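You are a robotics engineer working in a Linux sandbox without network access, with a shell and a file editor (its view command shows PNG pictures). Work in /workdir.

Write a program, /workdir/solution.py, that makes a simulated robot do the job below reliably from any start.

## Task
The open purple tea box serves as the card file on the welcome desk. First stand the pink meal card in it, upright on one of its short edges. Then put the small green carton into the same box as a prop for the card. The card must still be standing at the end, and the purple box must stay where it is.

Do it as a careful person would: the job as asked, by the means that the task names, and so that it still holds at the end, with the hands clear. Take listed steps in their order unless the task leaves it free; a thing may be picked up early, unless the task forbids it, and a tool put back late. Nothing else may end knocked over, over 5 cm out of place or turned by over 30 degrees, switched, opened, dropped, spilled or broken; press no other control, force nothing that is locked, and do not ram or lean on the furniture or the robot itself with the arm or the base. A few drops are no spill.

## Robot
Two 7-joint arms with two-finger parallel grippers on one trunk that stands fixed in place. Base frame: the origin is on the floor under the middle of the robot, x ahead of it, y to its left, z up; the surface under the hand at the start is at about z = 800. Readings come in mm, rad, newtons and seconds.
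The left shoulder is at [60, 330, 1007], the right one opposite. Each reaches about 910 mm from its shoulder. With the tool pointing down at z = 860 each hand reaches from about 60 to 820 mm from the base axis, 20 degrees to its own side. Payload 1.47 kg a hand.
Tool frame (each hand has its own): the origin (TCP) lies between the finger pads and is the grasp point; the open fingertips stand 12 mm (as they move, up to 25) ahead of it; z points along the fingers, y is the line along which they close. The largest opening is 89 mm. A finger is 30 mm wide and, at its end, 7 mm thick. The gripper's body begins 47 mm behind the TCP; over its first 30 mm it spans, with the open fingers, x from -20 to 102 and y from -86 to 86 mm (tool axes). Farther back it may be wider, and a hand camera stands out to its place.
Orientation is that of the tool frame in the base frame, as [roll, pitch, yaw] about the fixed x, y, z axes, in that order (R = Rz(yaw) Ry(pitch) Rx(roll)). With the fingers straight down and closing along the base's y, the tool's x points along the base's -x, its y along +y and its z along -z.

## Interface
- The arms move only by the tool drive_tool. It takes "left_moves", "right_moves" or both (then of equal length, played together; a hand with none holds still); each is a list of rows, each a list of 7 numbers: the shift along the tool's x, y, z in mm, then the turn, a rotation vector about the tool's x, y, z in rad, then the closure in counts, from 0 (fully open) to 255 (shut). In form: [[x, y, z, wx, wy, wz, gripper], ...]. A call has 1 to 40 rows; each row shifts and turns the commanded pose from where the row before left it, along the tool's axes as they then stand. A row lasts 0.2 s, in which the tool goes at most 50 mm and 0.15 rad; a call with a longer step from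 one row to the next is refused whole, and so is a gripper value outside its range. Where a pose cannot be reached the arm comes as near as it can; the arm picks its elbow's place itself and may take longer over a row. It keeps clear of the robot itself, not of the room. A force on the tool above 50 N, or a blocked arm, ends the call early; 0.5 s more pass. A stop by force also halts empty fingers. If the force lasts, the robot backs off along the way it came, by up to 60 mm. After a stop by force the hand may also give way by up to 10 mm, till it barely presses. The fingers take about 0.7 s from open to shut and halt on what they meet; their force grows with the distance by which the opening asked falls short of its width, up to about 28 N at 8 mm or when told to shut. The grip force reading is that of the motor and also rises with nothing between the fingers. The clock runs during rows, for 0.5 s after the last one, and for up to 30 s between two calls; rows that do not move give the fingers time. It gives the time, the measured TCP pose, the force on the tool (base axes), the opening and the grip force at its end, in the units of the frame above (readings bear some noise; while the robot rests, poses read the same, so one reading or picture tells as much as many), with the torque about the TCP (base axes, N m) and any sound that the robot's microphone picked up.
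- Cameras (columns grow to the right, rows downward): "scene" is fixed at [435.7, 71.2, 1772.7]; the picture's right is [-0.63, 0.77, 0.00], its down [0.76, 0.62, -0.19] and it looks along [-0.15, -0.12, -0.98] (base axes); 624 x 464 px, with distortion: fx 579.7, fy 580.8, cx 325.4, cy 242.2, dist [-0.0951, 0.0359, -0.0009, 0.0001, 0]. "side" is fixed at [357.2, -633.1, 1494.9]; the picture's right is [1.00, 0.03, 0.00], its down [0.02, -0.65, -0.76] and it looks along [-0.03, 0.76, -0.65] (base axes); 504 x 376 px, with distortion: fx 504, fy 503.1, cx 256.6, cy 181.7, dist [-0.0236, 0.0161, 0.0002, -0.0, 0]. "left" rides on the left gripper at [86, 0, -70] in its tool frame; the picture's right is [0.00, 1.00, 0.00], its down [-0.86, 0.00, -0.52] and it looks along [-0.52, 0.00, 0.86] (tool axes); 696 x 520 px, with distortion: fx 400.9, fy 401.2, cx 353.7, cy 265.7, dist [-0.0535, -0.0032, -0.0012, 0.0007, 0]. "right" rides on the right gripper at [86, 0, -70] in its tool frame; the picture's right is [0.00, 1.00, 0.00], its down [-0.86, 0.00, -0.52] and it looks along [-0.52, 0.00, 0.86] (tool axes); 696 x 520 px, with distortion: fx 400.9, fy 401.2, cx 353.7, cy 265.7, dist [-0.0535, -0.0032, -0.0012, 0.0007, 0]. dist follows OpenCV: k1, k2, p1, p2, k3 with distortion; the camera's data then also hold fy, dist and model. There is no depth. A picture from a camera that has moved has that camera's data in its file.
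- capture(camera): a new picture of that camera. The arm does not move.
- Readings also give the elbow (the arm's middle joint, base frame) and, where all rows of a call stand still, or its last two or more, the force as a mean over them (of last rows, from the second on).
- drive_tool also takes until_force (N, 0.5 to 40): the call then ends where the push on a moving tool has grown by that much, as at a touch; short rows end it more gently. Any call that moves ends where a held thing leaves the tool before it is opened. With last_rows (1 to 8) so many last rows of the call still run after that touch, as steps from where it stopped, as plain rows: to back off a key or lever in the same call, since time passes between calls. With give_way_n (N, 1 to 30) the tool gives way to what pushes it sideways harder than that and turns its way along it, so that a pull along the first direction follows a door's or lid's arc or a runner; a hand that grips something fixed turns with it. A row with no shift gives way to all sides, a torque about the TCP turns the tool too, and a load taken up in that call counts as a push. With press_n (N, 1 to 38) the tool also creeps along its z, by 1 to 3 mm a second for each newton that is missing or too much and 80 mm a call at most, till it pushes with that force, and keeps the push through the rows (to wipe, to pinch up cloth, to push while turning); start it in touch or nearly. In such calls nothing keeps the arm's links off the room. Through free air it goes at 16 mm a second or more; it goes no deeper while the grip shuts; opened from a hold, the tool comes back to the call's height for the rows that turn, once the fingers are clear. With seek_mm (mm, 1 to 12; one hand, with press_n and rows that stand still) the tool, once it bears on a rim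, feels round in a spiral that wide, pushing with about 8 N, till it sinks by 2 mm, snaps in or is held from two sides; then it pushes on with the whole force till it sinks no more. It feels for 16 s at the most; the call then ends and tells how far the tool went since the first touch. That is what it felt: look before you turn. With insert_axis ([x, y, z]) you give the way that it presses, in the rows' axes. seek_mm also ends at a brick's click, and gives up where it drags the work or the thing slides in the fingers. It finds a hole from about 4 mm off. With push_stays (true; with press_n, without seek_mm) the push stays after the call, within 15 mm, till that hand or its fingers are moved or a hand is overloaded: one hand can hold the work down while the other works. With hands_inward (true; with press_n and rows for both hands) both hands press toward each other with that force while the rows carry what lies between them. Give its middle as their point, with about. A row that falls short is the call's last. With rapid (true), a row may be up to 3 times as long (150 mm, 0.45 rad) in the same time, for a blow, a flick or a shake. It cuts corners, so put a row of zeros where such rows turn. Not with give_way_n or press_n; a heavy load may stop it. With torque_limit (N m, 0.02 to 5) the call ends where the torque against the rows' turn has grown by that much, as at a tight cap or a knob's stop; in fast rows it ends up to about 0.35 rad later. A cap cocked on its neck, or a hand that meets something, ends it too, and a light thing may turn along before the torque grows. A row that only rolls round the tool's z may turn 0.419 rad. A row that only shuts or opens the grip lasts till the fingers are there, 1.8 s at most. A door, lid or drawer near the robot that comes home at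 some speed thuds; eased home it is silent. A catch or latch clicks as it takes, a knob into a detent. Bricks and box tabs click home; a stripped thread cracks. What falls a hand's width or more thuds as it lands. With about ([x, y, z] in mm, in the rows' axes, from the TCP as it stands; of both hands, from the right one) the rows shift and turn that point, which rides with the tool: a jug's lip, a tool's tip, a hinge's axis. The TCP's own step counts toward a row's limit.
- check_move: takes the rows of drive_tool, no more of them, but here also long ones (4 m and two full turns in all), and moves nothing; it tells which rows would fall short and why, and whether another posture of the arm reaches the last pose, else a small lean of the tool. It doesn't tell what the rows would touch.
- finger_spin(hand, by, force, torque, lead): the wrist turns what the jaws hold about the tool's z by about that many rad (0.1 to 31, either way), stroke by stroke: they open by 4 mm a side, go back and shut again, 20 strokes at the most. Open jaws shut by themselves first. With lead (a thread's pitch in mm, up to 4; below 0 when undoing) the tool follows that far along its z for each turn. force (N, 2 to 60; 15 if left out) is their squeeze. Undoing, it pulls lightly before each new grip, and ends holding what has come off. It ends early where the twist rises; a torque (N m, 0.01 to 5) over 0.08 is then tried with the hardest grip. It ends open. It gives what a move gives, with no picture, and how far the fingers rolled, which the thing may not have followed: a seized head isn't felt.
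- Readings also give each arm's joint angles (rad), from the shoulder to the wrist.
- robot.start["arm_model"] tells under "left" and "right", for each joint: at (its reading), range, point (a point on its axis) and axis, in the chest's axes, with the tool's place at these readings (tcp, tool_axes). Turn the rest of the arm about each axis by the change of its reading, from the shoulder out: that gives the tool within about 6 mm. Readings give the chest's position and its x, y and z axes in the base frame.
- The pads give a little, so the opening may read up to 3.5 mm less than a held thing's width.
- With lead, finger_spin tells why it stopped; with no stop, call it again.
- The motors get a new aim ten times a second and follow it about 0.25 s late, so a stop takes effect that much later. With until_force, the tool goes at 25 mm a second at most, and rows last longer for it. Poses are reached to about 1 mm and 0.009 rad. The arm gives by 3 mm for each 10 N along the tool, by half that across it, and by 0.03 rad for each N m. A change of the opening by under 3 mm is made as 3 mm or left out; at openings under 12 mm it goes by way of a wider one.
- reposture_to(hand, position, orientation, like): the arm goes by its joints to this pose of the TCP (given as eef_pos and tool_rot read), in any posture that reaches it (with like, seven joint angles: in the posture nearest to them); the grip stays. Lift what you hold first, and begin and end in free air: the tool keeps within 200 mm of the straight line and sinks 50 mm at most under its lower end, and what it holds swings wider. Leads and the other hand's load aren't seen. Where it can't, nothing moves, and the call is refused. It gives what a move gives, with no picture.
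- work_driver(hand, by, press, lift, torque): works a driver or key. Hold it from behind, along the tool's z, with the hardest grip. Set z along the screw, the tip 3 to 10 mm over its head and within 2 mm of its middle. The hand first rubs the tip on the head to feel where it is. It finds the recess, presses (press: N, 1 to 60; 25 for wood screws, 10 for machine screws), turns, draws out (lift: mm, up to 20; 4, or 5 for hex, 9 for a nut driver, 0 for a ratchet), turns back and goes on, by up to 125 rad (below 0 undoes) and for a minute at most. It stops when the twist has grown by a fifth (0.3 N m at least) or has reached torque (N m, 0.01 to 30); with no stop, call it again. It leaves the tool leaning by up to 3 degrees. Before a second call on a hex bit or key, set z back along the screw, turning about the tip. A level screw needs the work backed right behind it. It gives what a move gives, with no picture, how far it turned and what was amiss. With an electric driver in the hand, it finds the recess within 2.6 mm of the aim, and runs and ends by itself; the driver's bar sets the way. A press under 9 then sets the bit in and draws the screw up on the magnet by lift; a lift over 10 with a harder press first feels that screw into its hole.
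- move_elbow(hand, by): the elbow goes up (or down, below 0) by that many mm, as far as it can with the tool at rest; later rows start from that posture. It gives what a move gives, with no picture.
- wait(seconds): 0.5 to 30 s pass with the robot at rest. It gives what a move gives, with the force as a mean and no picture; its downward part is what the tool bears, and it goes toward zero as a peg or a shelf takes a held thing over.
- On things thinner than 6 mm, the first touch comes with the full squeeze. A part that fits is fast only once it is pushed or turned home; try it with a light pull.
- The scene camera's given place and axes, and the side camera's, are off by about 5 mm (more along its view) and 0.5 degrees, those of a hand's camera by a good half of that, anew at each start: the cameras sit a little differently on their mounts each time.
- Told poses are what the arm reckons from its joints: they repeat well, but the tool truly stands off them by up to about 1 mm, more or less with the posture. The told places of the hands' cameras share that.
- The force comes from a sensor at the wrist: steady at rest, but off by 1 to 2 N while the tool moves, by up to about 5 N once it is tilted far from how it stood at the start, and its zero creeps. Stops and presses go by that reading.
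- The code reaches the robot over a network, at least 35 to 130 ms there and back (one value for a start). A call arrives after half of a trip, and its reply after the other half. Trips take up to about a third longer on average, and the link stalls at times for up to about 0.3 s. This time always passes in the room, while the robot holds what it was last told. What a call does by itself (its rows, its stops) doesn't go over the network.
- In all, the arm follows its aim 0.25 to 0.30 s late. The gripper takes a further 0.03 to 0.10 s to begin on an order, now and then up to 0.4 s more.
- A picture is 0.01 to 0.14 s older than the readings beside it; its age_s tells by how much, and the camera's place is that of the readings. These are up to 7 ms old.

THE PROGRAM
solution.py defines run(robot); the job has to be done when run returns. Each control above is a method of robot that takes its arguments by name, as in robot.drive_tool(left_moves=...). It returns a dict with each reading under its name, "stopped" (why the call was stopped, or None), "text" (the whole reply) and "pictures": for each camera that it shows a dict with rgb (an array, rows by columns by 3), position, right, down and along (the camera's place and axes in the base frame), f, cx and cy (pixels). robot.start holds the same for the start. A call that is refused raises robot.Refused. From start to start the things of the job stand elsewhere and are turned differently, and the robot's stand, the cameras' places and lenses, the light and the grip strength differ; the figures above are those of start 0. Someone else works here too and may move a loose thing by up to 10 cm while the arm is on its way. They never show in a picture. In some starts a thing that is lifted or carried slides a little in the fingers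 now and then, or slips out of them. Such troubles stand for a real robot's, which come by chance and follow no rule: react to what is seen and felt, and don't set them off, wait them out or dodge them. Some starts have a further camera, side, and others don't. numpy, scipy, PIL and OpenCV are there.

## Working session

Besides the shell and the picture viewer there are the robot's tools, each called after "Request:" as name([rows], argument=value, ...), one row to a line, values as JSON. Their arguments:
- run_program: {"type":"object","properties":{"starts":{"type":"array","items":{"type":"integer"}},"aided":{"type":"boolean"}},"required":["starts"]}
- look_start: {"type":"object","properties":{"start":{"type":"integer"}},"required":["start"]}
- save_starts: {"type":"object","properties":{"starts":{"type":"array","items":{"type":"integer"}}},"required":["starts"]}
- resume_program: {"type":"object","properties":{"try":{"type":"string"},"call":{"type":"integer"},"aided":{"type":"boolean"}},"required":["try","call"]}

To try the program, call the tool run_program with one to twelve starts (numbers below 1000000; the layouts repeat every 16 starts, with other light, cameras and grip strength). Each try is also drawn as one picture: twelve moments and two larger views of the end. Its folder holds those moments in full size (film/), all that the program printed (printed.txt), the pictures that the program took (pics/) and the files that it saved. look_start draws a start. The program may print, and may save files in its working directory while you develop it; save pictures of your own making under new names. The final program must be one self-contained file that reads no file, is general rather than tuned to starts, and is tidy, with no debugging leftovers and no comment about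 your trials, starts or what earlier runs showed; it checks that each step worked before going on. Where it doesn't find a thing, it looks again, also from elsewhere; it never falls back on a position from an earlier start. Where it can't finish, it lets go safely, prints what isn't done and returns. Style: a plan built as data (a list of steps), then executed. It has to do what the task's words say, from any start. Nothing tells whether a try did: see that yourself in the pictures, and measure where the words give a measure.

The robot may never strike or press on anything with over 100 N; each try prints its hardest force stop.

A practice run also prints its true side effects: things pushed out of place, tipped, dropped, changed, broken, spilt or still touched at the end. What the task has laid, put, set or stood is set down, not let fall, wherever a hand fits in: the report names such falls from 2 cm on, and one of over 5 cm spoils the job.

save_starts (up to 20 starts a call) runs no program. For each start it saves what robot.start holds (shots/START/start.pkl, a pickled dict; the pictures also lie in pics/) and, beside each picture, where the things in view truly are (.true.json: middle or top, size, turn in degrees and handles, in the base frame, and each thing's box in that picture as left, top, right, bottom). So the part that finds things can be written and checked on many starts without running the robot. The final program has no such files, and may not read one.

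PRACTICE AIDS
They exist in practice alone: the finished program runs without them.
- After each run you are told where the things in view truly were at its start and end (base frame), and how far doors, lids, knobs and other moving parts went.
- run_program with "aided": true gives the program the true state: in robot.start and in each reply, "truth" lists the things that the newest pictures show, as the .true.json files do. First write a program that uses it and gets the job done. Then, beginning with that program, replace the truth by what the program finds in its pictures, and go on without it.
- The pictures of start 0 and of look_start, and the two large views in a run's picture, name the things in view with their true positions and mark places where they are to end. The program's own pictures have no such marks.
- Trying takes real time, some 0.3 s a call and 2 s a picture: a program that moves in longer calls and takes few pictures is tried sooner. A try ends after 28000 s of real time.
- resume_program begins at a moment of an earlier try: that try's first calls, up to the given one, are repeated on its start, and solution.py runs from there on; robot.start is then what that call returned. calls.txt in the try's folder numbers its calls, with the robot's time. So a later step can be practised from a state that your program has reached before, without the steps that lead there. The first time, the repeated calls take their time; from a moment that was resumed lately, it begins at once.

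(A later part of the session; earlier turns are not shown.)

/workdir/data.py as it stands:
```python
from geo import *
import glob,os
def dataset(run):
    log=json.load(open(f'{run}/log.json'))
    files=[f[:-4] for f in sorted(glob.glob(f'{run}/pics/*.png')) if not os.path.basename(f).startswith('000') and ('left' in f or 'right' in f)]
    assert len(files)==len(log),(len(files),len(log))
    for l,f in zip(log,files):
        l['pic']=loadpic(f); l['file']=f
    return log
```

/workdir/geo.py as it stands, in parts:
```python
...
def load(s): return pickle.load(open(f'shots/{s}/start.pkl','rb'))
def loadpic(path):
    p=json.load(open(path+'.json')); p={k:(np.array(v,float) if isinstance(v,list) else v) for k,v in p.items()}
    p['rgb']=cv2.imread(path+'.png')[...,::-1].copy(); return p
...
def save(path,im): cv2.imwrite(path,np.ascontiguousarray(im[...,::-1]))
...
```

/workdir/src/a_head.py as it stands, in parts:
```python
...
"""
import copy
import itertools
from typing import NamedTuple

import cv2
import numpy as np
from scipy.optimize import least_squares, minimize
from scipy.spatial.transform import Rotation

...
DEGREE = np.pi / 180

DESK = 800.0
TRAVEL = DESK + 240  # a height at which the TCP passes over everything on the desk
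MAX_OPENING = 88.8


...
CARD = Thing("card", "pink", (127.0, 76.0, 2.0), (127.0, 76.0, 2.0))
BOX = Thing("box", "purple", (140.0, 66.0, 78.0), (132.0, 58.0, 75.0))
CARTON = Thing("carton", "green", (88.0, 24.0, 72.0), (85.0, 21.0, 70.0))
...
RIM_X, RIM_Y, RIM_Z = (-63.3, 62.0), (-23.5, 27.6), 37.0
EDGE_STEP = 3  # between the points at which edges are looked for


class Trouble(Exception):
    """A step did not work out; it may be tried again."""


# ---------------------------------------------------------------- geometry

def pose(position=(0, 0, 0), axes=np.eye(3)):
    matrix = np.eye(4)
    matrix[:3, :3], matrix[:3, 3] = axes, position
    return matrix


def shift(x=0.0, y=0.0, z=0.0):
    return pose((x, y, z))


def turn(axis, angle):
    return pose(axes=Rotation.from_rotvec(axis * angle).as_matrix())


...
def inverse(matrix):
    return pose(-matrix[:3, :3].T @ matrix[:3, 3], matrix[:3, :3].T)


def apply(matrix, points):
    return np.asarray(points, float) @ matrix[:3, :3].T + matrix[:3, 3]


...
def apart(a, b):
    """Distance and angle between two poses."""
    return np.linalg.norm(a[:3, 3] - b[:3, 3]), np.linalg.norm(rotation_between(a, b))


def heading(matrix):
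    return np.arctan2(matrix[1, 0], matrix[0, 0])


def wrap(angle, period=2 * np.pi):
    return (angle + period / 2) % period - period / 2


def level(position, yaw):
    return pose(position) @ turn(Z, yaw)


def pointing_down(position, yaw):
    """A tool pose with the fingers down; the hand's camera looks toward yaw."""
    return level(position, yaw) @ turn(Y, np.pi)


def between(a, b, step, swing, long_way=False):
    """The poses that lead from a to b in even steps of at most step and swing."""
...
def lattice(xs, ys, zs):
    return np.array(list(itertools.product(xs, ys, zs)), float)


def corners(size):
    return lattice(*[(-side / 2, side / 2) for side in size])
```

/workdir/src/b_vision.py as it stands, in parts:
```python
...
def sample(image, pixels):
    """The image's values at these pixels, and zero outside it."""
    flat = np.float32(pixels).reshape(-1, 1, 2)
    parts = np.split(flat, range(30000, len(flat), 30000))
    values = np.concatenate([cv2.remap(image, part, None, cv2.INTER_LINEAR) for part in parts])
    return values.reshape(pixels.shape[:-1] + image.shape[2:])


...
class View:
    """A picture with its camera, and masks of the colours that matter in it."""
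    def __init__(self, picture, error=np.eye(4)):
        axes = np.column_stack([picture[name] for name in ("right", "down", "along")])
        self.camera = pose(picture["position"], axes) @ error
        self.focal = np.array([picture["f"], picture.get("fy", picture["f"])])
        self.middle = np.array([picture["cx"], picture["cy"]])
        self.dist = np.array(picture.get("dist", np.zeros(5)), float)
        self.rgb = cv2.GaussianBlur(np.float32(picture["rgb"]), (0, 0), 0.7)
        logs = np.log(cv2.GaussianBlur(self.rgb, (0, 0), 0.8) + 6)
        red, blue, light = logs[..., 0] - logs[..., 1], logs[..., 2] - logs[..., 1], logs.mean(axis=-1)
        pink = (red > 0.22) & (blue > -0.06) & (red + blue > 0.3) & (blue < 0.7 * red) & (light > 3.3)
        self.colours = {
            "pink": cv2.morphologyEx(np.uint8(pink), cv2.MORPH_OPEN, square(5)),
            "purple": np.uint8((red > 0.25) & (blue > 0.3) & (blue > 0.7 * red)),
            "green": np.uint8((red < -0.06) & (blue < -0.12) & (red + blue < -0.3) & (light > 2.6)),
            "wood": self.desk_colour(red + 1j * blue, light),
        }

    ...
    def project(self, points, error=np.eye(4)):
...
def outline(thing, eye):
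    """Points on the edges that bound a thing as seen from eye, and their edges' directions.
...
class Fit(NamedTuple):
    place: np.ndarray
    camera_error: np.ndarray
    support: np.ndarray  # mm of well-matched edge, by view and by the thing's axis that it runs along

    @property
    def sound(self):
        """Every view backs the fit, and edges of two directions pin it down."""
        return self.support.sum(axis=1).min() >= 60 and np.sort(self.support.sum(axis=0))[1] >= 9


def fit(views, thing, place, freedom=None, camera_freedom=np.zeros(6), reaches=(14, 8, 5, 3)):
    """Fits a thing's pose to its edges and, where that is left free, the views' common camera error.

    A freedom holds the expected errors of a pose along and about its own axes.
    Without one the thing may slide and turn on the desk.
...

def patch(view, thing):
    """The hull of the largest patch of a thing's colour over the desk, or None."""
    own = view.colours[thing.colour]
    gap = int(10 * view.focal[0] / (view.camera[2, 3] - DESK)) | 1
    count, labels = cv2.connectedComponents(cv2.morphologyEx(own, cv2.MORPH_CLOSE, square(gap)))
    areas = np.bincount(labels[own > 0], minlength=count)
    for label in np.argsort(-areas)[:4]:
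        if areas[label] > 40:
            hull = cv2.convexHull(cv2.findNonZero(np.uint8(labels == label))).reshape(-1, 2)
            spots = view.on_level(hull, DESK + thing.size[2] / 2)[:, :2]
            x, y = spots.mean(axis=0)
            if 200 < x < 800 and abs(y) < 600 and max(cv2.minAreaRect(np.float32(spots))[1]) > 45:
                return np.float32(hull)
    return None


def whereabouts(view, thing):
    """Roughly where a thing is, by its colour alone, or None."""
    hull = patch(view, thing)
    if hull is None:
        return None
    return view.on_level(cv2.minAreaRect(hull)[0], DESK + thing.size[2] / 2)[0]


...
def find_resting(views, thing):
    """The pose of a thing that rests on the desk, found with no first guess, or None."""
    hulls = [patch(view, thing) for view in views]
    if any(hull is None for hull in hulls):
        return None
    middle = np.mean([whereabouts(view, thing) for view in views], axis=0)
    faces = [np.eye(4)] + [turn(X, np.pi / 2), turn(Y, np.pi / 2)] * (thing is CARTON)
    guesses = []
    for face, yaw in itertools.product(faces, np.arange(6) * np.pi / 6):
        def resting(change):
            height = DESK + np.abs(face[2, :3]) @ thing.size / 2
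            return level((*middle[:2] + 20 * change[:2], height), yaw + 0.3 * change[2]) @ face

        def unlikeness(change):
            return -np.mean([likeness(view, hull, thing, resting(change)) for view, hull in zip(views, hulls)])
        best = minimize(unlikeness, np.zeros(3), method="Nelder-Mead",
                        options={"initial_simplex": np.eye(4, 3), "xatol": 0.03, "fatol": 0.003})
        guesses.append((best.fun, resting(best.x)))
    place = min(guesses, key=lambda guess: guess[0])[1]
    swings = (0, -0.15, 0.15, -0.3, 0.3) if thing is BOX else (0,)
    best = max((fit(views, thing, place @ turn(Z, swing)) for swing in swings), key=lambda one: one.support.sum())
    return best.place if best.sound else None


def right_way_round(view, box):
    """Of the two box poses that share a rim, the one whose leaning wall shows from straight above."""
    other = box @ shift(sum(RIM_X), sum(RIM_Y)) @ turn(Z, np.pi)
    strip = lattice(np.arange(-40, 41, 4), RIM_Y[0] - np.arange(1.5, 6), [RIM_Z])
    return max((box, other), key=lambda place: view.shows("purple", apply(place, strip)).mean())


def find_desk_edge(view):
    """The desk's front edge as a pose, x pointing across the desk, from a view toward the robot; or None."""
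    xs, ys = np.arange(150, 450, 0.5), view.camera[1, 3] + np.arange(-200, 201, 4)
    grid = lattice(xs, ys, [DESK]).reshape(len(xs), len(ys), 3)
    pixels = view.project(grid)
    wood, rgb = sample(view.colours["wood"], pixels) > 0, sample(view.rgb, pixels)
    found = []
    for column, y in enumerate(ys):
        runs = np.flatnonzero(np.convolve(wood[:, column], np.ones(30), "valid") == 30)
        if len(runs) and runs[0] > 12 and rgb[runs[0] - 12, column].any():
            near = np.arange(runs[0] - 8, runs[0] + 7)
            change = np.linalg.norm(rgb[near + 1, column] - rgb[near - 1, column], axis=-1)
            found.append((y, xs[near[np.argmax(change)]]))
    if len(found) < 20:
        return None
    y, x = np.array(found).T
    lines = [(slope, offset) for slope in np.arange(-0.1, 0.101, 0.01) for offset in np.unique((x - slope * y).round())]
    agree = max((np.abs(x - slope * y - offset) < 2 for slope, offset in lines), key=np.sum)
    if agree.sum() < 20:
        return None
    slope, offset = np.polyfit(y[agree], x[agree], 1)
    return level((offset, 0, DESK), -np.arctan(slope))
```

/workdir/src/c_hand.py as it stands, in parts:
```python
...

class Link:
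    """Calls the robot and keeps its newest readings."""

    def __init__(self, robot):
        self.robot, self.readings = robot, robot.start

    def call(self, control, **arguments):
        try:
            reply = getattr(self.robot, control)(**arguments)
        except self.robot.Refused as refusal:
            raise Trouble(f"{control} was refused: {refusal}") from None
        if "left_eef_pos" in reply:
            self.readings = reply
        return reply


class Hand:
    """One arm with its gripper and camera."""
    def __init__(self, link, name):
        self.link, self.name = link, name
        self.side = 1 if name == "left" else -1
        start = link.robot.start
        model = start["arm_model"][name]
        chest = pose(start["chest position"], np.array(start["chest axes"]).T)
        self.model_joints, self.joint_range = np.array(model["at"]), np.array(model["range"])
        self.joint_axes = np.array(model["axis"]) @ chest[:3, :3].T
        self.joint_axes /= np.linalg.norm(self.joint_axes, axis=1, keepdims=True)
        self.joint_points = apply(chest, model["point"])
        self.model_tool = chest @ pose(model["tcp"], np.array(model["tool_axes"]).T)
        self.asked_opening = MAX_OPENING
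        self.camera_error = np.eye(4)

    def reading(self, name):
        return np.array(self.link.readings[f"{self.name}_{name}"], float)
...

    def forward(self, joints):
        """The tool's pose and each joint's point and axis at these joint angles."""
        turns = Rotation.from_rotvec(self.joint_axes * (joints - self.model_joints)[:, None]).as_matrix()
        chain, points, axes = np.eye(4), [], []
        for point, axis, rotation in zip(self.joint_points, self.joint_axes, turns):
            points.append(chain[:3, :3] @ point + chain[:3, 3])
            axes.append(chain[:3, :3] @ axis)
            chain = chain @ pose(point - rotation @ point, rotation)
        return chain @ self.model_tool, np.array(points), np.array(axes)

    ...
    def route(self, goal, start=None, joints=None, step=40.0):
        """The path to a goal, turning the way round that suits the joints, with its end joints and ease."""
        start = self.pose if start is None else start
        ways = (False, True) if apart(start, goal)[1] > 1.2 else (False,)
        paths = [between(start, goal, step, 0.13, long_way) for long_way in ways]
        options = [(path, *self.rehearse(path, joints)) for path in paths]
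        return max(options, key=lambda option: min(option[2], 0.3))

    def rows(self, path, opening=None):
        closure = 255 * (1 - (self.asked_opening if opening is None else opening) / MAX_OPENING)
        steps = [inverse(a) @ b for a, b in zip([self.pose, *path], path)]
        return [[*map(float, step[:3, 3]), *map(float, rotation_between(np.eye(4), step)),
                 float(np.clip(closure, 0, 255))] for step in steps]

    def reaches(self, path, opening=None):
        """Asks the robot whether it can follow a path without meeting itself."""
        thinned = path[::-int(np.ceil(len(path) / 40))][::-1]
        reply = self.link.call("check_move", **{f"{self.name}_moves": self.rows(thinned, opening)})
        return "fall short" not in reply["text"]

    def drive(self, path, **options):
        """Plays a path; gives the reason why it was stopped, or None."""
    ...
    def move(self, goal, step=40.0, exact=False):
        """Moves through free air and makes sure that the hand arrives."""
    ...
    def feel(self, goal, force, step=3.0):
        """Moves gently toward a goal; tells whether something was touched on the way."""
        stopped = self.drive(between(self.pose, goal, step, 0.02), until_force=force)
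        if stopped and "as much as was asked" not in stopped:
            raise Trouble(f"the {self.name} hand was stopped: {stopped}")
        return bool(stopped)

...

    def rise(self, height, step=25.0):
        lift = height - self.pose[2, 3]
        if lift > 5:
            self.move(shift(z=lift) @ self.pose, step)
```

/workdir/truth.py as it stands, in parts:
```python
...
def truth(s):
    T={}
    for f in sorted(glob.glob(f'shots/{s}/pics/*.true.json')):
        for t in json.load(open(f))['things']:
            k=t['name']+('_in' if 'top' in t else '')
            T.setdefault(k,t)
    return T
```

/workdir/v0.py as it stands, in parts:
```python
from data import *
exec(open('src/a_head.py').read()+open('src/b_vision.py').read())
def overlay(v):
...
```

View /workdir/pics/m.png

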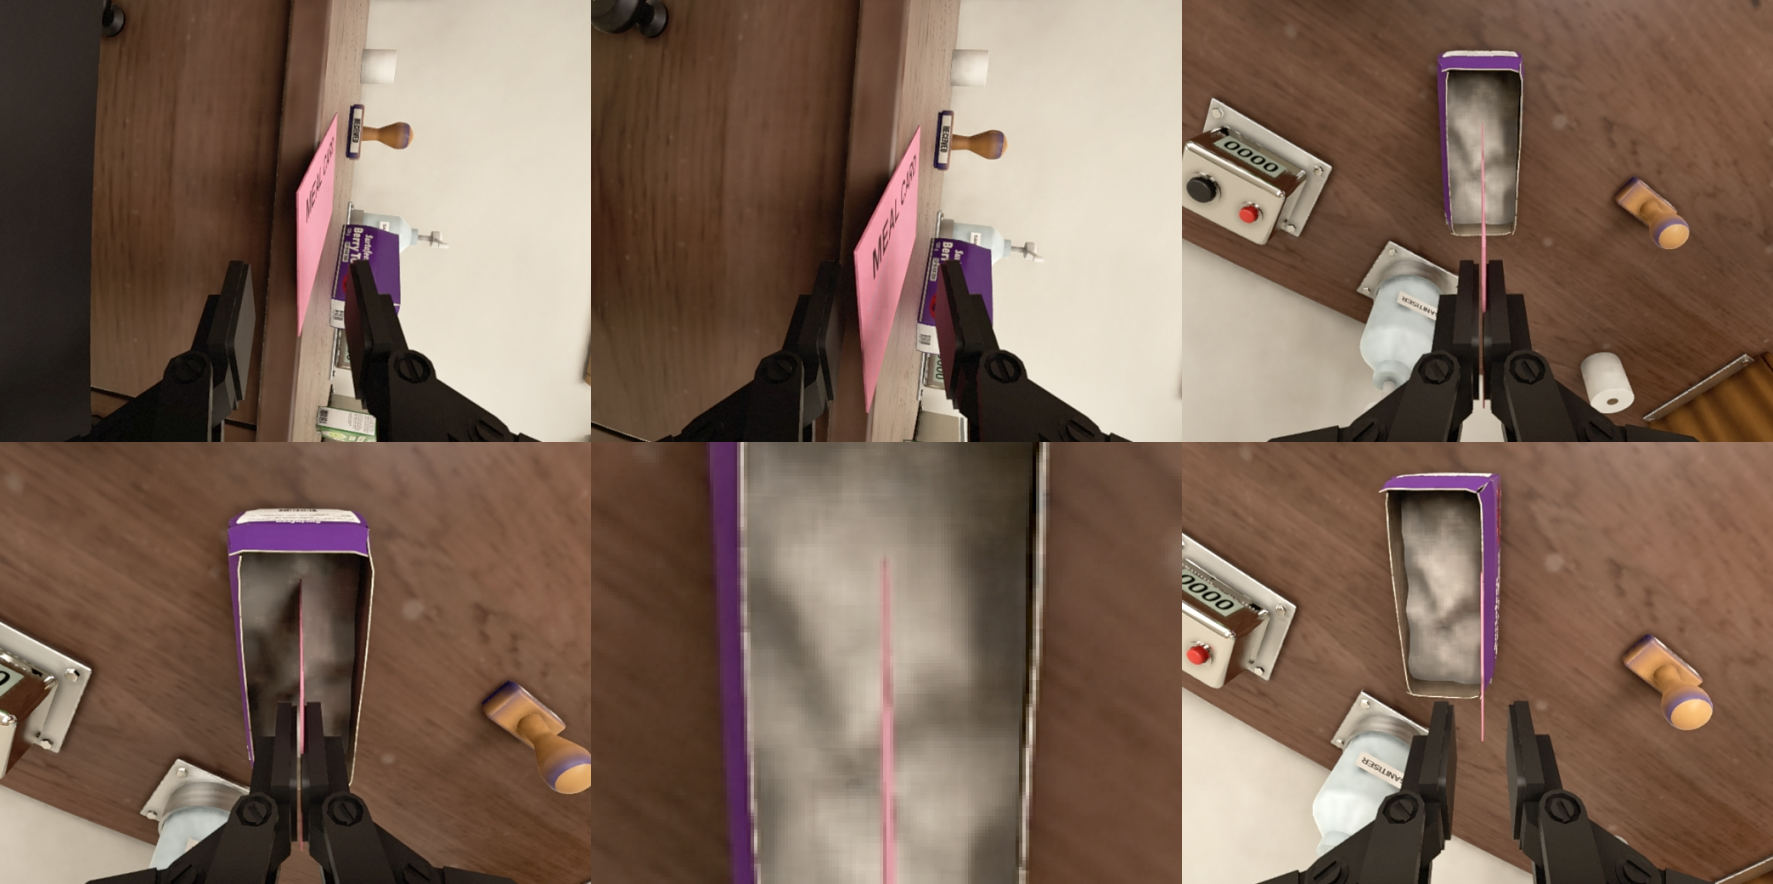

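```bash
cd /workdir && python - <<'EOF'
s=open('src/a_head.py').read()
s=s.replace('''import copy
import itertools
from typing import NamedTuple

import cv2
import numpy as np
''','''import copy
import itertools
from typing import Callable, NamedTuple

import cv2
import numpy as np
from scipy import ndimage
''')
s=s.replace('''DESK = 800.0
TRAVEL = DESK + 240  # a height at which the TCP passes over everything on the desk
MAX_OPENING = 88.8
''','''DESK = 800.0
MAX_OPENING = 88.8
''')
s=s.replace('''EDGE_STEP = 3  # between the points at which edges are looked for
''','''EDGE_STEP = 3  # between the points at which edges are looked for

# The room in the box, from the box's middle.
END_WALL, SIDE_WALL, FLOOR, BRIM = 60.5, 27.3, -36.0, 39.0

# The card is taken where it juts out over the desk's edge.
LEDGE = 13.0  # how far its middle stays inside the edge
PICK_ANGLE, PICK_ANGLE_SLACK = 29 * DEGREE, 7 * DEGREE  # of its long axis, which keeps the wrist off the robot
PICK_SLOPE = 12 * DEGREE
CARD_REACH = 124.0  # from the TCP to the held card's foot

# The card stands toward one end of the box and leans on a long wall; the carton blocks its foot.
CARD_ALONG, CARD_ASIDE, CARD_LEAN = 18.5, 17.0, 6 * DEGREE
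CARTON_DEPTH = 12.0  # of the grip, since only the fingers' thin tips fit into the box beside the carton
TIP_DEPTH = 7.5  # how far the fingertips may go under the rim
''')
s=s.replace('''def pointing_down(position, yaw):''','''def raised(matrix, height):
    return shift(z=max(0.0, height - matrix[2, 3])) @ matrix


def pointing_down(position, yaw):''')
s=s.rstrip('\n')+'\n'
open('src/a_head.py','w').write(s)

s=open('src/b_vision.py').read()
s=s.replace('''    swings = (0, -0.15, 0.15, -0.3, 0.3) if thing is BOX else (0,)
    best = max((fit(views, thing, place @ turn(Z, swing)) for swing in swings), key=lambda one: one.support.sum())
    return best.place if best.sound else None
''','''    starts = lattice((0,), (0, -6, 6), (0, -0.15, 0.15, -0.3, 0.3)) if thing is BOX else [(0, 0, 0)]
    return best_fit(fit(views, thing, place @ level((x, y, 0), swing)) for x, y, swing in starts)
''')
s=s.replace('''def patch(view, thing):''','''def best_fit(fits):
    """The pose of the best backed of some fits, or None if none is sound."""
    sound = [one for one in fits if one.sound]
    return max(sound, key=lambda one: one.support.sum()).place if sound else None


def patch(view, thing):''')
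s=s.replace('''            found.append((y, xs[near[np.argmax(change)]]))''','''            if change.max() > 10:
                found.append((y, xs[near[np.argmax(change)]]))''')
s+='''

def swivel(angle, forward=0.0, down=0.0):
    """How a held thing has slipped between the pads, in the tool's frame."""
    pads = shift(z=15)
    return shift(forward, 0, down) @ pads @ turn(Y, angle) @ inverse(pads)


def card_slip(view, tool):
    """How the held card has swivelled, or None if it is not there.

    Its own hand's camera sees it edge on, as a thin line that ends at the corner of its foot.
    """
    magenta = view.rgb @ np.float32((1, -2, 1))
    around_corner = lattice([CARD.size[1] / 2], np.arange(-4.5, 4.6, 0.5), CARD_REACH + np.arange(-19.5, 20))
    scores = {}
    for angle in np.arange(-25, 25, 0.25) * DEGREE:
        values = sample(magenta, view.project(apply(tool @ swivel(angle), around_corner))).reshape(-1, 40)
        line = values[4:-4] - (values[:-8] + values[8:]) / 2
        scores[angle] = (line[:, :20].mean(axis=1) - line[:, 20:].mean(axis=1)).max()
    angle = max(scores, key=scores.get)
    return swivel(angle) if scores[angle] > 6 else None


class Skin:
    """The look of the held carton's top and near end, by which it is followed between the fingers."""

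    def __init__(self, view, tool, length, height):
        top, end = fingertip(0) - CARTON_DEPTH + 1, 15 - 1.5
        across = np.arange(-7, 7.1, 1)
        self.faces = [lattice(np.arange(end - 3, end - length + 10, -1), across, [top]),
                      lattice([end], across, np.arange(top + 3, top + height - 6, 1))]
        self.looks = self.read(view, tool, np.eye(4))

    def read(self, view, tool, slip):
        looks = [sample(view.smooth, view.project(apply(tool @ slip, face))) for face in self.faces]
        return [(look - look.mean()) / (np.linalg.norm(look - look.mean()) + 1e-6) for look in looks]

    def slip(self, view, tool):
        """How the carton has slipped since it was gripped, or None if it is not there."""
        def unlikeness(change):
            looks = self.read(view, tool, swivel(change[0] * DEGREE, *change[1:]))
            return -np.mean([now @ before for now, before in zip(looks, self.looks)])
        guess = np.zeros(3)
        if unlikeness(guess) > -0.8:
            guess = min(lattice(np.arange(-20, 21, 2), np.arange(-6, 7, 3), np.arange(-2, 11, 2)), key=unlikeness)
        best = minimize(unlikeness, guess, method="Nelder-Mead",
                        options={"initial_simplex": guess + np.eye(4, 3), "xatol": 0.1, "fatol": 0.002})
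        return swivel(best.x[0] * DEGREE, *best.x[1:]) if best.fun < -0.6 else None
'''
s=s.replace('''        logs = np.log(cv2.GaussianBlur(self.rgb, (0, 0), 0.8) + 6)
''','''        self.smooth = cv2.GaussianBlur(np.log(self.rgb.mean(axis=-1) + 6), (0, 0), 2.5)
        logs = np.log(cv2.GaussianBlur(self.rgb, (0, 0), 0.8) + 6)
''')
open('src/b_vision.py','w').write(s)

s=open('src/c_hand.py').read()
s=s.replace('''class Link:''','''def fingertip(opening):
    """How far the fingertips stand ahead of the TCP."""
    return 25.4 - 13 * (max(opening - 20, 0) / 69) ** 2


def hand_points(opening):
    """Points on the fingers, their knuckles, the palm and the camera, in the tool's frame."""
    def pair(half):
        return -half, half
    tip = fingertip(opening)
    return np.r_[lattice((-15, 0, 15), pair(opening / 2 + 7), [tip]),
                 lattice((-15, 0, 15), pair(opening / 2 + 14), (tip - 10, tip - 25)),
                 lattice((-15, 0, 15), pair(opening / 2 + 28), [-28]),
                 lattice((-20, 0, 20), np.linspace(*pair(opening / 2 + 42), 9), [-47]),
                 lattice(pair(42), (-35, 0, 35), [-70]),
                 lattice((70, 86, 102), (-18, 0, 18), (-47, -80))]


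class Link:''')
s=s.replace('''        self.camera_error = np.eye(4)
''','''        self.camera_error = np.eye(4)
        self.load = None
''')
s=s.replace('''    def forward(self, joints):''','''    @property
    def clear_height(self):
        """The height of the TCP at which the hand and its load pass over everything on the desk."""
        return DESK + (205 if self.load is None else 226)

    def distance(self, point):
        """How far a point lies from the shoulder, seen from above."""
        return np.linalg.norm((point - self.joint_points[1])[:2])

    def forward(self, joints):''')
s=s.replace('''    def rows(self, path, opening=None):
        closure = 255 * (1 - (self.asked_opening if opening is None else opening) / MAX_OPENING)''','''    def ease(self, *goals):
        """The least ease on the way through these poses."""
        start, joints, least = self.pose, None, np.inf
        for goal in goals:
            _, joints, ease = self.route(goal, start, joints)
            start, least = goal, min(least, ease)
            if least < 0:
                break
        return least

    def rows(self, path):
        closure = 255 * (1 - self.asked_opening / MAX_OPENING)''')
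s=s.replace('def reaches(self, path, opening=None):','def reaches(self, path):').replace('self.rows(thinned, opening)','self.rows(thinned)')
i=s.index('    def rise(self')
s=s[:i]+'''    def rise(self, height=None, step=25.0):
        goal = raised(self.pose, height or self.clear_height)
        if apart(self.pose, goal)[0] > 4:
            self.move(goal, step)

    def travel(self, goal, exact=False):
        """Goes to a pose by way of the clear height."""
        self.rise()
        if goal[2, 3] < self.clear_height - 4:
            self.move(raised(goal, self.clear_height))
        self.move(goal, exact=exact)
'''
open('src/c_hand.py','w').write(s)
EOF
cat > src/d_plan.py <<'EOF'


# ---------------------------------------------------------------- choosing

class Room:
    """The free room over the desk: what some view sees through, less the things that count as solid."""

    CELL = 6.0
    CORNER = np.array([180.0, -480.0, DESK + 3])
    SHAPE = (112, 161, 40)

    def __init__(self, views, edge, places, solids):
        cells = self.CORNER + self.CELL * np.indices(self.SHAPE).reshape(3, -1).T
        blocked = np.ones(len(cells), bool)
        for view in views:
            explained = view.colours["wood"].copy()
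            for thing, place in places.items():
                shape = view.project(apply(place, corners(np.add(thing.size, 14))))
                cv2.fillConvexPoly(explained, cv2.convexHull(np.int32(shape)), 1)
            eye, doubtful = view.camera[:3, 3], cells[blocked]
            on_desk = eye + (doubtful - eye) * (eye[2] - DESK) / np.maximum(eye[2] - doubtful[:, 2:], 1)
            past_edge = (apply(inverse(edge), on_desk)[:, 0] < 10) & (doubtful[:, 2] < eye[2] - 60)
            blocked[blocked] = ~past_edge & (sample(explained, view.project(doubtful)) == 0)
        blocked &= apply(inverse(edge), cells)[:, 0] > 10
        blocked = ndimage.binary_opening(blocked.reshape(self.SHAPE), np.ones((2, 2, 1)))
        self.gaps = self.CELL * ndimage.distance_transform_edt(~blocked)
        for thing in set(solids) & set(places):
            outside = np.abs(apply(inverse(places[thing]), cells)) - np.array(thing.size) / 2
            distance = np.linalg.norm(np.maximum(outside, 0), axis=1) + np.minimum(outside.max(axis=1), 0)
            self.gaps = np.minimum(self.gaps, distance.reshape(self.SHAPE))

    def gap(self, points):
        """The room that is left around some points: the least over the last but one axis."""
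        cells = np.moveaxis((points - self.CORNER) / self.CELL, -1, 0)
        return ndimage.map_coordinates(self.gaps, cells, order=1, mode="nearest").min(axis=-1)


def crowding(gap):
    """A cost that sets in where a gap falls under 24 mm."""
    return (np.maximum(24 - gap, 0) / 5) ** 2


class Slide(NamedTuple):
    """The fingertips press on the card and take it along."""
    hand: Hand
    opening: float
    start: np.ndarray  # the tool's pose
    way: np.ndarray
    swing: float
    cost: float

    @property
    def end(self):
        """The tool's last pose. It goes a little farther than the card, which lags."""
        return pose(self.start[:3, 3] + 1.05 * self.way) @ turn(Z, 1.12 * self.swing) @ pose(axes=self.start[:3, :3])


class SlidePlanner:
    """Finds the slides that bring the card to the desk's edge, turned for one hand to take it."""

    FACE = lattice(np.linspace(-63.5, 63.5, 9), np.linspace(-38, 38, 5), [2])

    def __init__(self, room, edge, hands, taker):
        self.room, self.edge, self.hands, self.taker = room, edge, hands, taker
        self.stages = apply(edge, lattice((75, 100, 130), taker.side * np.arange(10, 230, 35), [1]))
        self.ledges = apply(edge, lattice([LEDGE], taker.side * np.arange(60, 170, 25), [1]))
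        self.points = {opening: hand_points(opening) for opening in (25.0, MAX_OPENING)}
        self.known = {}

    def swing(self, card):
        """The turn that the card still lacks."""
        return wrap(heading(self.edge) + self.taker.side * PICK_ANGLE - heading(card), np.pi)

    def ready(self, card):
        inside, along, _ = apply(inverse(self.edge), card[:3, 3])
        return abs(self.swing(card)) < PICK_ANGLE_SLACK and inside < LEDGE + 4 and 45 < self.taker.side * along < 175

    def slide(self, hand, card, yaw, goal, swing):
        """A slide with its cost. Turning takes the open fingers, set along the card; shifting takes narrow ones."""
        opening, offset = (MAX_OPENING, 0) if swing else (25.0, 13)
        start = pointing_down(card[:3, 3] + offset * self.edge[:3, 0] + (1 + fingertip(opening)) * Z, yaw)
        way, parts = goal - card[:3, 3], np.linspace(0, 1, 9)[:, None]

        def swept(points):
            flat = (points[:, :2] - card[:2, 3]) @ (1, 1j) * np.exp(1j * swing * parts)
            return np.dstack([flat.real, flat.imag, points[:, 2] + 0 * parts]) + card[:3, 3] * (1, 1, 0) + \
                parts[..., None] * way
        body = swept(apply(start, self.points[opening]))
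        on_desk = apply(inverse(self.edge), body[:, :6])[..., 0].min(axis=1) + 22
        gaps = np.min([self.room.gap(body), self.room.gap(swept(apply(card, self.FACE))) + 10, on_desk], axis=0)
        cost = 1 + (hand is not self.taker) + np.linalg.norm(way) / 150 + crowding(gaps).max() + crowding(gaps).mean()
        return Slide(hand, opening, start, way, swing, cost)

    def slides(self, card, goal, last):
        """The ways of taking the card to a goal: by a shift alone, or by a turn, which needs some shift to work."""
        swing, length = self.swing(card), np.linalg.norm(goal - card[:3, 3])
        for hand in self.hands:
            if max(hand.distance(card[:3, 3]), hand.distance(goal)) > 640:
                continue
            if length > 3:
                for yaw in hand.side * np.arange(0, 181, 45) * DEGREE:
                    yield self.slide(hand, card, yaw, goal, 0.0)
            if not last and abs(swing) > PICK_ANGLE_SLACK / 2:
                for turned, half_turns in itertools.product((swing, swing - np.sign(swing) * np.pi), range(-3, 3)):
                    yaw = heading(card) + (half_turns + 0.5) * np.pi
                    natural = all(-0.3 < hand.side * angle < 3.3 for angle in (yaw, yaw + 1.12 * turned))
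                    if natural and abs(turned) < 2.0 and length > 45 * abs(turned):
                        yield self.slide(hand, card, yaw, goal, turned)

    def options(self, card, allowed=3):
        """First slides with the cost of the whole way to the edge, the cheapest first."""
        key = (allowed, *card[:2, 3].round(), round(self.swing(card), 2))
        if key not in self.known:
            options = []
            if abs(self.swing(card)) < PICK_ANGLE_SLACK - 1 * DEGREE:
                for goal in self.ledges:
                    lifting = self.room.gap(apply(level(goal + 45 * self.edge[:3, 0], heading(card)), self.FACE))
                    options += [(one.cost + crowding(lifting + 10), one) for one in self.slides(card, goal, True)]
            if allowed > 1 and min([cost for cost, _ in options], default=np.inf) > 3:
                for goal in self.stages:
                    for one in self.slides(card, goal, False):
                        rest = self.options(level(goal, heading(card) + one.swing), allowed - 1)
                        options += [(one.cost + cost, one) for cost, _ in rest[:1]]
            self.known[key] = sorted(options, key=lambda option: option[0])
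        return self.known[key]


def card_seat(slot, lean, yaw):
    """The tool's pose as it stands the card in the box. The slot is the box's pose with x toward the card's end."""
    foot = slot @ shift(CARD_ALONG, lean * CARD_ASIDE, FLOOR) @ turn(X, -lean * CARD_LEAN)
    return foot @ pointing_down((0, 0, CARD_REACH), yaw)


def card_entry(slot, lean, yaw):
    """The tool's pose with the card's foot over the middle of the box's mouth."""
    return slot @ shift(-10, -lean * CARD_ASIDE, BRIM - FLOOR + 24) @ inverse(slot) @ card_seat(slot, lean, yaw)


def carton_seat(slot, along, aside, height):
    """The tool's pose as it stands the carton in the box; it holds the end that is away from the card."""
    return slot @ pointing_down((along, aside, FLOOR + height - CARTON_DEPTH + fingertip(0)), 0)


def comfort(hand, room, opening, *poses):
    """How well a hand would get through some poses, by its joints and by the room around it at the last."""
    gap = room.gap(apply(poses[-1], hand_points(opening)))
    return 30 * min(hand.ease(*poses), 0.3) - crowding(gap) / 4
EOF
cat > src/e_job.py <<'EOF'


# ---------------------------------------------------------------- the job

class Job:
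    """What is known of the desk, and the skills that the plan calls on."""

    def __init__(self, robot):
        self.link = Link(robot)
        self.hands = self.left, self.right = Hand(self.link, "left"), Hand(self.link, "right")
        self.fixed_cameras = [name for name in ("scene", "side") if name in robot.start["pictures"]]
        self.places = {}
        self.edge = None
        self.overview, self.recent = [], []
        self.taker = None
        self.skin = None
        self.carton_height = CARTON.size[2]

    # ------------------------------------------------------------ looking

    def look(self, hand):
        reply = self.link.call("capture", camera=hand.name)
        self.recent = self.recent[-2:] + [View(reply["pictures"][hand.name], hand.camera_error)]
        return self.recent[-1]

    def look_wide(self):
        return [View(self.link.call("capture", camera=name)["pictures"][name]) for name in self.fixed_cameras]

    def park(self, hand):
        goal = pointing_down((330, 360 * hand.side, DESK + 320), 50 * DEGREE * hand.side)
        if apart(hand.pose, goal)[0] > 20:
            hand.travel(goal)

    def use(self, hand):
        """Gives a hand the desk to itself."""
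        self.park(self.right if hand is self.left else self.left)
        return hand

    def hand_for(self, spot):
        """The hand that is at work, if it easily reaches a spot, else the nearer one."""
        return min(self.hands, key=lambda hand: max(hand.distance(spot), 560) + abs(hand.pose[1, 3]) / 100)

    def look_down(self, hand, spot, yaws, height=DESK + 225, asides=(0, 70, -70, 130, -130)):
        """Looks at a spot from above, at the first of the yaws that the arm manages, from as near as it can."""
        self.use(hand).rise()
        offsets = sorted(itertools.product((15, -10, 70, 130), asides), key=lambda o: np.hypot(o[0] - 15, o[1]))
        for (back, aside), yaw in itertools.product(offsets, yaws):
            goal = level((*spot[:2], height), yaw) @ pointing_down((-back, aside, 0), 0)
            if hand.ease(raised(goal, hand.clear_height), goal) > 0.1:
                hand.travel(goal)
                return self.look(hand)
        raise Trouble(f"the {hand.name} hand cannot look at {spot[:2].round()}")

    @staticmethod
    def yaws(hand, change):
        """The yaws that suit a hand, first those that differ by about change from its present one."""
        present = heading(hand.pose) + np.pi
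        choices = hand.side * np.arange(0, 181, 30) * DEGREE
        return sorted(choices, key=lambda yaw: abs(abs(wrap(yaw - present)) - change))

    def search(self, thing):
        """Roughly where a thing is: by the fixed cameras, then with the arms out of their way, then by the hands."""
        def views():
            yield from self.look_wide()
            for hand in self.hands:
                self.park(hand)
            yield from self.look_wide()
            for hand in self.hands:
                for x, y in ((380, 300), (380, 60), (600, 60), (600, 300)):
                    yield self.look_down(hand, np.array([x, y * hand.side, DESK]), self.yaws(hand, 0), DESK + 280)
        for view in views():
            spot = whereabouts(view, thing)
            if spot is not None:
                return spot
        raise Trouble(f"the {thing.name} is nowhere to be seen")

    def aim(self, thing, hand=None, change=0.0):
        """Brings a hand's camera over a thing; gives the hand, the view and roughly where the thing is."""
        spot = self.places[thing][:3, 3] if thing in self.places else self.search(thing)
        for _ in range(4):
            looker = hand or self.hand_for(spot)
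            view = self.look_down(looker, spot, self.yaws(looker, change))
            seen = whereabouts(view, thing)
            if seen is not None and np.linalg.norm((seen - spot)[:2]) < 45:
                return looker, view, seen
            spot = self.search(thing) if seen is None else seen
        raise Trouble(f"the {thing.name} does not come into view")

    def locate(self, thing):
        """Measures a thing that rests on the desk, from two sides."""
        for change in (0, 50 * DEGREE, 50 * DEGREE):
            hand, first, spot = self.aim(thing, change=change)
            second = self.look_down(hand, spot, self.yaws(hand, 90 * DEGREE)[:3])
            place = find_resting([first, second], thing)
            if place is not None:
                self.places[thing] = place
                return place
        self.places.pop(thing, None)
        raise Trouble(f"the {thing.name} cannot be made out")

    def confirm(self, thing, view, slack=6.0):
        """Measures a thing afresh in a close view, and objects if it is no longer where it was."""
        found = fit([view], thing, self.places[thing], reaches=(12, 7, 4))
        distance, angle = apart(found.place, self.places[thing])
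        if not found.sound or distance > slack or angle > slack * DEGREE:
            raise Trouble(f"the {thing.name} is not where it was")
        return found.place

    def room(self, solids, views=None):
        return Room(self.recent + (views or self.overview), self.edge, self.places, solids)

    # ------------------------------------------------------------ getting ready

    def clear_view(self):
        for hand in self.hands:
            self.park(hand)
        self.overview = self.look_wide()

    def calibrate(self, hand):
        """Finds how a hand's camera sits on its mount, from the card as seen from three sides."""
        hand.camera_error = np.eye(4)
        _, _, spot = self.aim(CARD, hand)
        views = []
        for yaw, height in ((10, 210), (95, 160), (180, 185)):
            yaws = hand.side * (yaw + np.array([0, -20, 20, -40])) * DEGREE
            views.append(self.look_down(hand, spot, yaws, DESK + height))
        place = find_resting(views[-1:], CARD)
        if place is None:
            raise Trouble("the card cannot be made out")
        found = fit(views, CARD, place, camera_freedom=(3, 3, 3, 0.006, 0.006, 0.006), reaches=(25, 14, 8, 5, 3))
        if not found.sound or found.support.sum(axis=1).min() < 200:
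            raise Trouble("the views of the card do not agree")
        hand.camera_error, self.places[CARD], self.recent = found.camera_error, found.place, []

    def find_edge(self):
        for y in (100, 220, 0):
            view = self.look_down(self.left, np.array([290, y, DESK]), np.array([180, 160]) * DEGREE, DESK + 205)
            self.edge = find_desk_edge(view)
            if self.edge is not None:
                return
        raise Trouble("the desk's edge cannot be made out")

    def find_box(self):
        box = self.locate(BOX)
        hand = self.hand_for(box[:3, 3])
        along = sorted(heading(box) + np.array([0, np.pi]), key=lambda yaw: abs(wrap(yaw - heading(hand.pose) - np.pi)))
        view = self.look_down(hand, box[:3, 3], along, asides=(0,))
        self.places[BOX] = right_way_round(view, self.confirm(BOX, view))

    def find_carton(self):
        self.locate(CARTON)

    # ------------------------------------------------------------ the card

    def best_seat(self, hand, room):
        """The end of the box, the lean and the hand's yaw that suit both the card and, after it, the carton."""
        options = []
        for end in (0, np.pi):
            slot = self.places[BOX] @ turn(Z, end)
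            prop = carton_seat(slot, -40, 0, CARTON.size[2])
            later = max(comfort(other, room, 29, raised(prop, DESK + 226), prop) for other in self.hands)
            for lean, yaw in itertools.product((1, -1), (0, np.pi)):
                now = comfort(hand, room, 20, card_entry(slot, lean, yaw), card_seat(slot, lean, yaw))
                options.append((now + later, end, lean, yaw))
        return max(options)

    def slide_card_to_edge(self):
        if any(hand.load is CARD for hand in self.hands):
            return
        for _ in range(8):
            card = self.locate(CARD)
            room = self.room((BOX, CARTON), self.look_wide())
            planners = [SlidePlanner(room, self.edge, self.hands, hand) for hand in self.hands]
            if self.taker is None:
                box_room = self.room(())
                self.taker = max(planners, key=lambda planner: self.best_seat(planner.taker, box_room)[0]
                                 - min([cost for cost, _ in planner.options(card)], default=99)).taker
            planner = planners[self.hands.index(self.taker)]
            if planner.ready(card):
                return
            for cost, slide in planner.options(card):
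                if slide.hand.ease(raised(slide.start, slide.hand.clear_height), slide.start, slide.end) > 0.1:
                    self.slide_card(slide)
                    break
            else:
                raise Trouble("there is no way to slide the card to the edge")
        raise Trouble("the card does not follow the fingers")

    def slide_card(self, slide):
        hand = self.use(slide.hand)
        hand.asked_opening = slide.opening
        hand.travel(raised(slide.start, DESK + 112))
        self.confirm(CARD, self.look(hand))
        hand.move(shift(z=14) @ slide.start, step=20, exact=True)
        if not hand.feel(shift(z=-10) @ slide.start, 3, step=4) or hand.pose[2, 3] > slide.start[2, 3] + 6:
            raise Trouble("the fingers did not come down on the card")
        force = 6 if slide.swing else 8
        hand.drive([hand.pose] * 3, press_n=force)
        end = slide.end
        end[2, 3] = hand.pose[2, 3]
        hand.drive(between(hand.pose, end, 5, 0.05), press_n=force)
        hand.drive(between(hand.pose, shift(z=30) @ hand.pose, 10, 0.1))
        card = self.places[CARD]
        self.places[CARD] = level(card[:3, 3] + slide.way, heading(card) + slide.swing)

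    def card_grip(self, hand):
        """The tool's pose that holds the jutting end of the card, its far edge still on the desk, and the way in."""
        card = self.places[CARD]
        if card[:3, 0] @ self.edge[:3, 0] < 0:
            card = card @ turn(Z, np.pi)
        tool = pose((-CARD_REACH, 0, 0), np.column_stack([hand.side * Y, hand.side * Z, X]))
        return card @ shift(CARD.size[0] / 2) @ turn(Y, PICK_SLOPE) @ tool, card[:3, 0]

    def pick_up_card(self):
        hand = self.use(self.taker)
        if hand.load is CARD:
            return
        grip, inward = self.card_grip(hand)
        hand.asked_opening = 36
        hand.travel(pointing_down((*self.places[CARD][:2, 3], DESK + 170), hand.side * PICK_ANGLE))
        hand.move(shift(*(-40 * inward + 60 * Z)) @ grip)
        try:
            self.confirm(CARD, self.look(hand))
            hand.move(shift(*(-40 * inward - 17 * Z)) @ grip, step=25, exact=True)
            if hand.feel(shift(z=-17) @ grip, 4, step=6):
                raise Trouble("the fingers met something on their way round the card")
            hand.asked_opening = 16
            hand.drive(between(hand.pose, shift(z=-2) @ grip, 4, 0.02))
            hand.grip(0)
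            if not 1 < hand.width < 4:
                raise Trouble("the fingers did not get hold of the card")
            hand.load = CARD
            hand.move(shift(*(45 * self.edge[:3, 0] + 45 * Z)) @ grip, step=12)
        finally:
            self.leave_ledge(hand, grip, inward)

    def leave_ledge(self, hand, grip, inward):
        """Takes the hand, with or without the card, from the desk's edge and points it down again."""
        self.check_load(hand)
        if hand.load is None and hand.pose[2, 3] < grip[2, 3] + 20:
            hand.asked_opening = 36
            hand.move(shift(z=-17) @ pose(hand.pose[:3, 3] * (1, 1, 0) + grip[2, 3] * Z, hand.pose[:3, :3]), step=5)
            hand.move(shift(*(-40 * inward - 17 * Z)) @ grip, step=10)
        hand.rise(DESK + 170)
        hand.move(pointing_down(grip[:3, 3] * (1, 1, 0) + 130 * inward + (DESK + 255) * Z, hand.side * PICK_ANGLE))

    def check_load(self, hand):
        """Notes it if the fingers have lost what they held."""
        if hand.load is not None and hand.width < hand.load.outline[1 if hand.load is CARTON else 2] * 1.0 + (1 if hand.load is CARTON else -1):
            self.places.pop(hand.load, None)
            hand.load = None

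    def stand_card(self):
        hand = self.use(self.taker)
        if hand.load is not CARD:
            raise Trouble("the card is not in the hand")
        _, end, lean, yaw = self.best_seat(hand, self.room(()))
        hand.travel(card_entry(self.places[BOX] @ turn(Z, end), lean, yaw), exact=True)
        view = self.look(hand)
        self.follow_box(view)
        slip = card_slip(view, hand.pose)
        if slip is None:
            raise Trouble("the card does not show in the hand")
        slot = self.places[BOX] @ turn(Z, end)
        hand.move(card_entry(slot, lean, yaw) @ inverse(slip), exact=True)
        self.set_card_down(hand, card_seat(slot, lean, yaw), slip)

    def follow_box(self, view):
        """Takes the box's place from a close view; if it has been moved, finds it anew and objects."""
        try:
            self.places[BOX] = self.confirm(BOX, view)
        except Trouble:
            self.find_box()
            raise

    def set_card_down(self, hand, seat, slip):
        """Lowers the card onto the box's floor, lets go and draws the fingers off it."""
        tool = seat @ inverse(slip)
        touched = hand.feel(shift(z=12) @ tool, 2) or hand.feel(shift(z=-6) @ tool, 2, step=1.5)
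        if not touched or hand.pose[2, 3] > tool[2, 3] + 30:
            raise Trouble("the card did not come down on the box's floor")
        hand.grip(20)
        hand.load = None
        self.places[CARD] = seat @ pose((0, 0, CARD_REACH - CARD.size[0] / 2), np.column_stack([Z, X, Y]))
        hand.move(hand.pose @ shift(z=-50), step=10)

    def measure_card_in_box(self):
        """Measures the card in the box from two sides; gives its foot and its upward direction in the box's frame."""
        box = self.places[BOX]
        hand = self.hand_for(box[:3, 3])
        hand.asked_opening = MAX_OPENING
        slanted = heading(box) + np.array([60, 120, -60, -120, 90, -90, 35, 145, -35, -145]) * DEGREE
        views = []
        for _ in range(2):
            present = heading(hand.pose) + np.pi
            yaws = sorted((yaw for yaw in slanted if not views or abs(wrap(yaw - present)) > 0.7),
                          key=lambda yaw: abs(wrap(yaw - present)))
            views.append(self.look_down(hand, box[:3, 3] , yaws, DESK + 240))
        freedom = (3, 6, 6, 0.08, 0.1, 0.03)
        card = best_fit([fit(views, CARD, self.places[CARD], freedom, reaches=(20, 12, 6, 3))]) \
            if CARD in self.places else None
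        if card is None:
            card = best_fit(fit(views, CARD, guess, freedom, reaches=(25, 14, 7, 3)) for guess in standing_cards(box))
        if card is None:
            self.places.pop(CARD, None)
            raise Trouble("the card does not stand in the box")
        self.places[CARD] = card
        return card_in_box(box, card)

    def check_card(self):
        foot, up = self.measure_card_in_box()
        if up[2] < np.cos(13 * DEGREE) or abs(foot[0]) < 13 or foot[1] * np.sign(up[1]) < 9:
            raise Trouble(f"the card leaves no room for the carton")

    # ------------------------------------------------------------ the carton

    def prop_seat(self):
        """The tool's pose that stands the carton against the card's foot."""
        foot, up = card_in_box(self.places[BOX], self.places[CARD])
        end, lean = np.sign(foot[0]), np.sign(up[1])
        along = np.clip(abs(foot[0]) - CARD.size[1] / 2 - 21, 17.5 - END_WALL, 22 - END_WALL)
        aside = np.clip(foot[1] - lean * (CARTON.size[1] / 2 + 2.5), -3.5, 3.5)
        return carton_seat(self.places[BOX] @ turn(Z, np.pi * (end < 0)), along, end * aside, self.carton_height)

    def pick_up_carton(self):
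        if any(hand.load is CARTON for hand in self.hands):
            return
        carton = self.locate(CARTON)
        if abs(carton[2, 1]) > 0.5:
            raise Trouble("the carton lies flat")
        self.carton_height = np.abs(carton[2, :3]) @ CARTON.size
        length = CARTON.size[0] + CARTON.size[2] - self.carton_height

        def grip_on(place, end):
            across = np.arctan2(place[1, 1], place[0, 1])
            top = level((*place[:2, 3], DESK + self.carton_height), across + np.pi / 2 + end)
            return top @ pointing_down((15 - length / 2, 0, fingertip(0) - CARTON_DEPTH), 0)

        def merit(option):
            hand, grip = option[0], grip_on(carton, option[1])
            above = raised(grip, DESK + 226)
            onward = 30 * min(hand.ease(above, raised(seat, DESK + 226), seat), 0.3)
            return comfort(hand, room, 40, above, grip) + onward - hand.distance(grip[:3, 3]) / 500
        room, seat = self.room((BOX, CARD)), self.prop_seat()
        hand, end = max(itertools.product(self.hands, (0, np.pi)), key=merit)
        self.use(hand).asked_opening = 40
        hand.travel(shift(z=50) @ grip_on(carton, end))
        self.places[CARTON] = self.confirm(CARTON, self.look(hand))
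        grip = grip_on(self.places[CARTON], end)
        hand.move(shift(z=24) @ grip, step=15, exact=True)
        if hand.feel(grip, 2, step=4):
            raise Trouble("the fingers met something on their way round the carton")
        for opening in (27, 24, 21):
            hand.grip(opening)
        if hand.width < 22:
            hand.grip(40)
            raise Trouble("the fingers did not get hold of the carton")
        hand.load = CARTON
        self.skin = Skin(self.look(hand), hand.pose, length, self.carton_height)
        hand.rise(step=15)

    def put_carton_in(self):
        hand = next((hand for hand in self.hands if hand.load is CARTON), None)
        if hand is None:
            raise Trouble("the carton is not in the hand")
        self.use(hand).travel(raised(self.prop_seat(), hand.clear_height), exact=True)
        for bottom in (BRIM - FLOOR + 16, BRIM - FLOOR + 8):
            view = self.look(hand)
            self.follow_box(view)
            slip = self.skin.slip(view, hand.pose)
            if slip is None:
                raise Trouble("the carton does not show in the hand")
            tool = self.prop_seat() @ inverse(slip)
            hand.move(shift(z=bottom) @ tool, step=12, exact=True)
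        tips = apply(tool, hand_points(24))[:, 2].min()
        short = max(self.places[BOX][2, 3] + BRIM - TIP_DEPTH - tips, -3)
        if hand.feel(shift(z=short) @ tool, 2, step=4) and hand.pose[2, 3] > tool[2, 3] + 16:
            raise Trouble("the carton met something on its way into the box")
        hand.grip(29)
        hand.load = None
        self.places[CARTON] = self.prop_seat() @ pointing_down((0, 0, 0), 0)
        hand.move(shift(z=50) @ hand.pose, step=8)

    def check_result(self):
        foot, up = self.measure_card_in_box()

    def finish(self):
        for hand in self.hands:
            hand.asked_opening = MAX_OPENING
            self.park(hand)

    def recover(self):
        for hand in self.hands:
            self.check_load(hand)
            hand.rise()


def card_in_box(box, card):
    """A standing card's foot and its upward direction, in the box's frame."""
    local = inverse(box) @ card
    up = local[:3, 0] * np.sign(local[2, 0])
    return local[:3, 3] - up * CARD.size[0] / 2, up


def standing_cards(box):
    """Poses in which a card may stand in the box, leaning on a long wall."""
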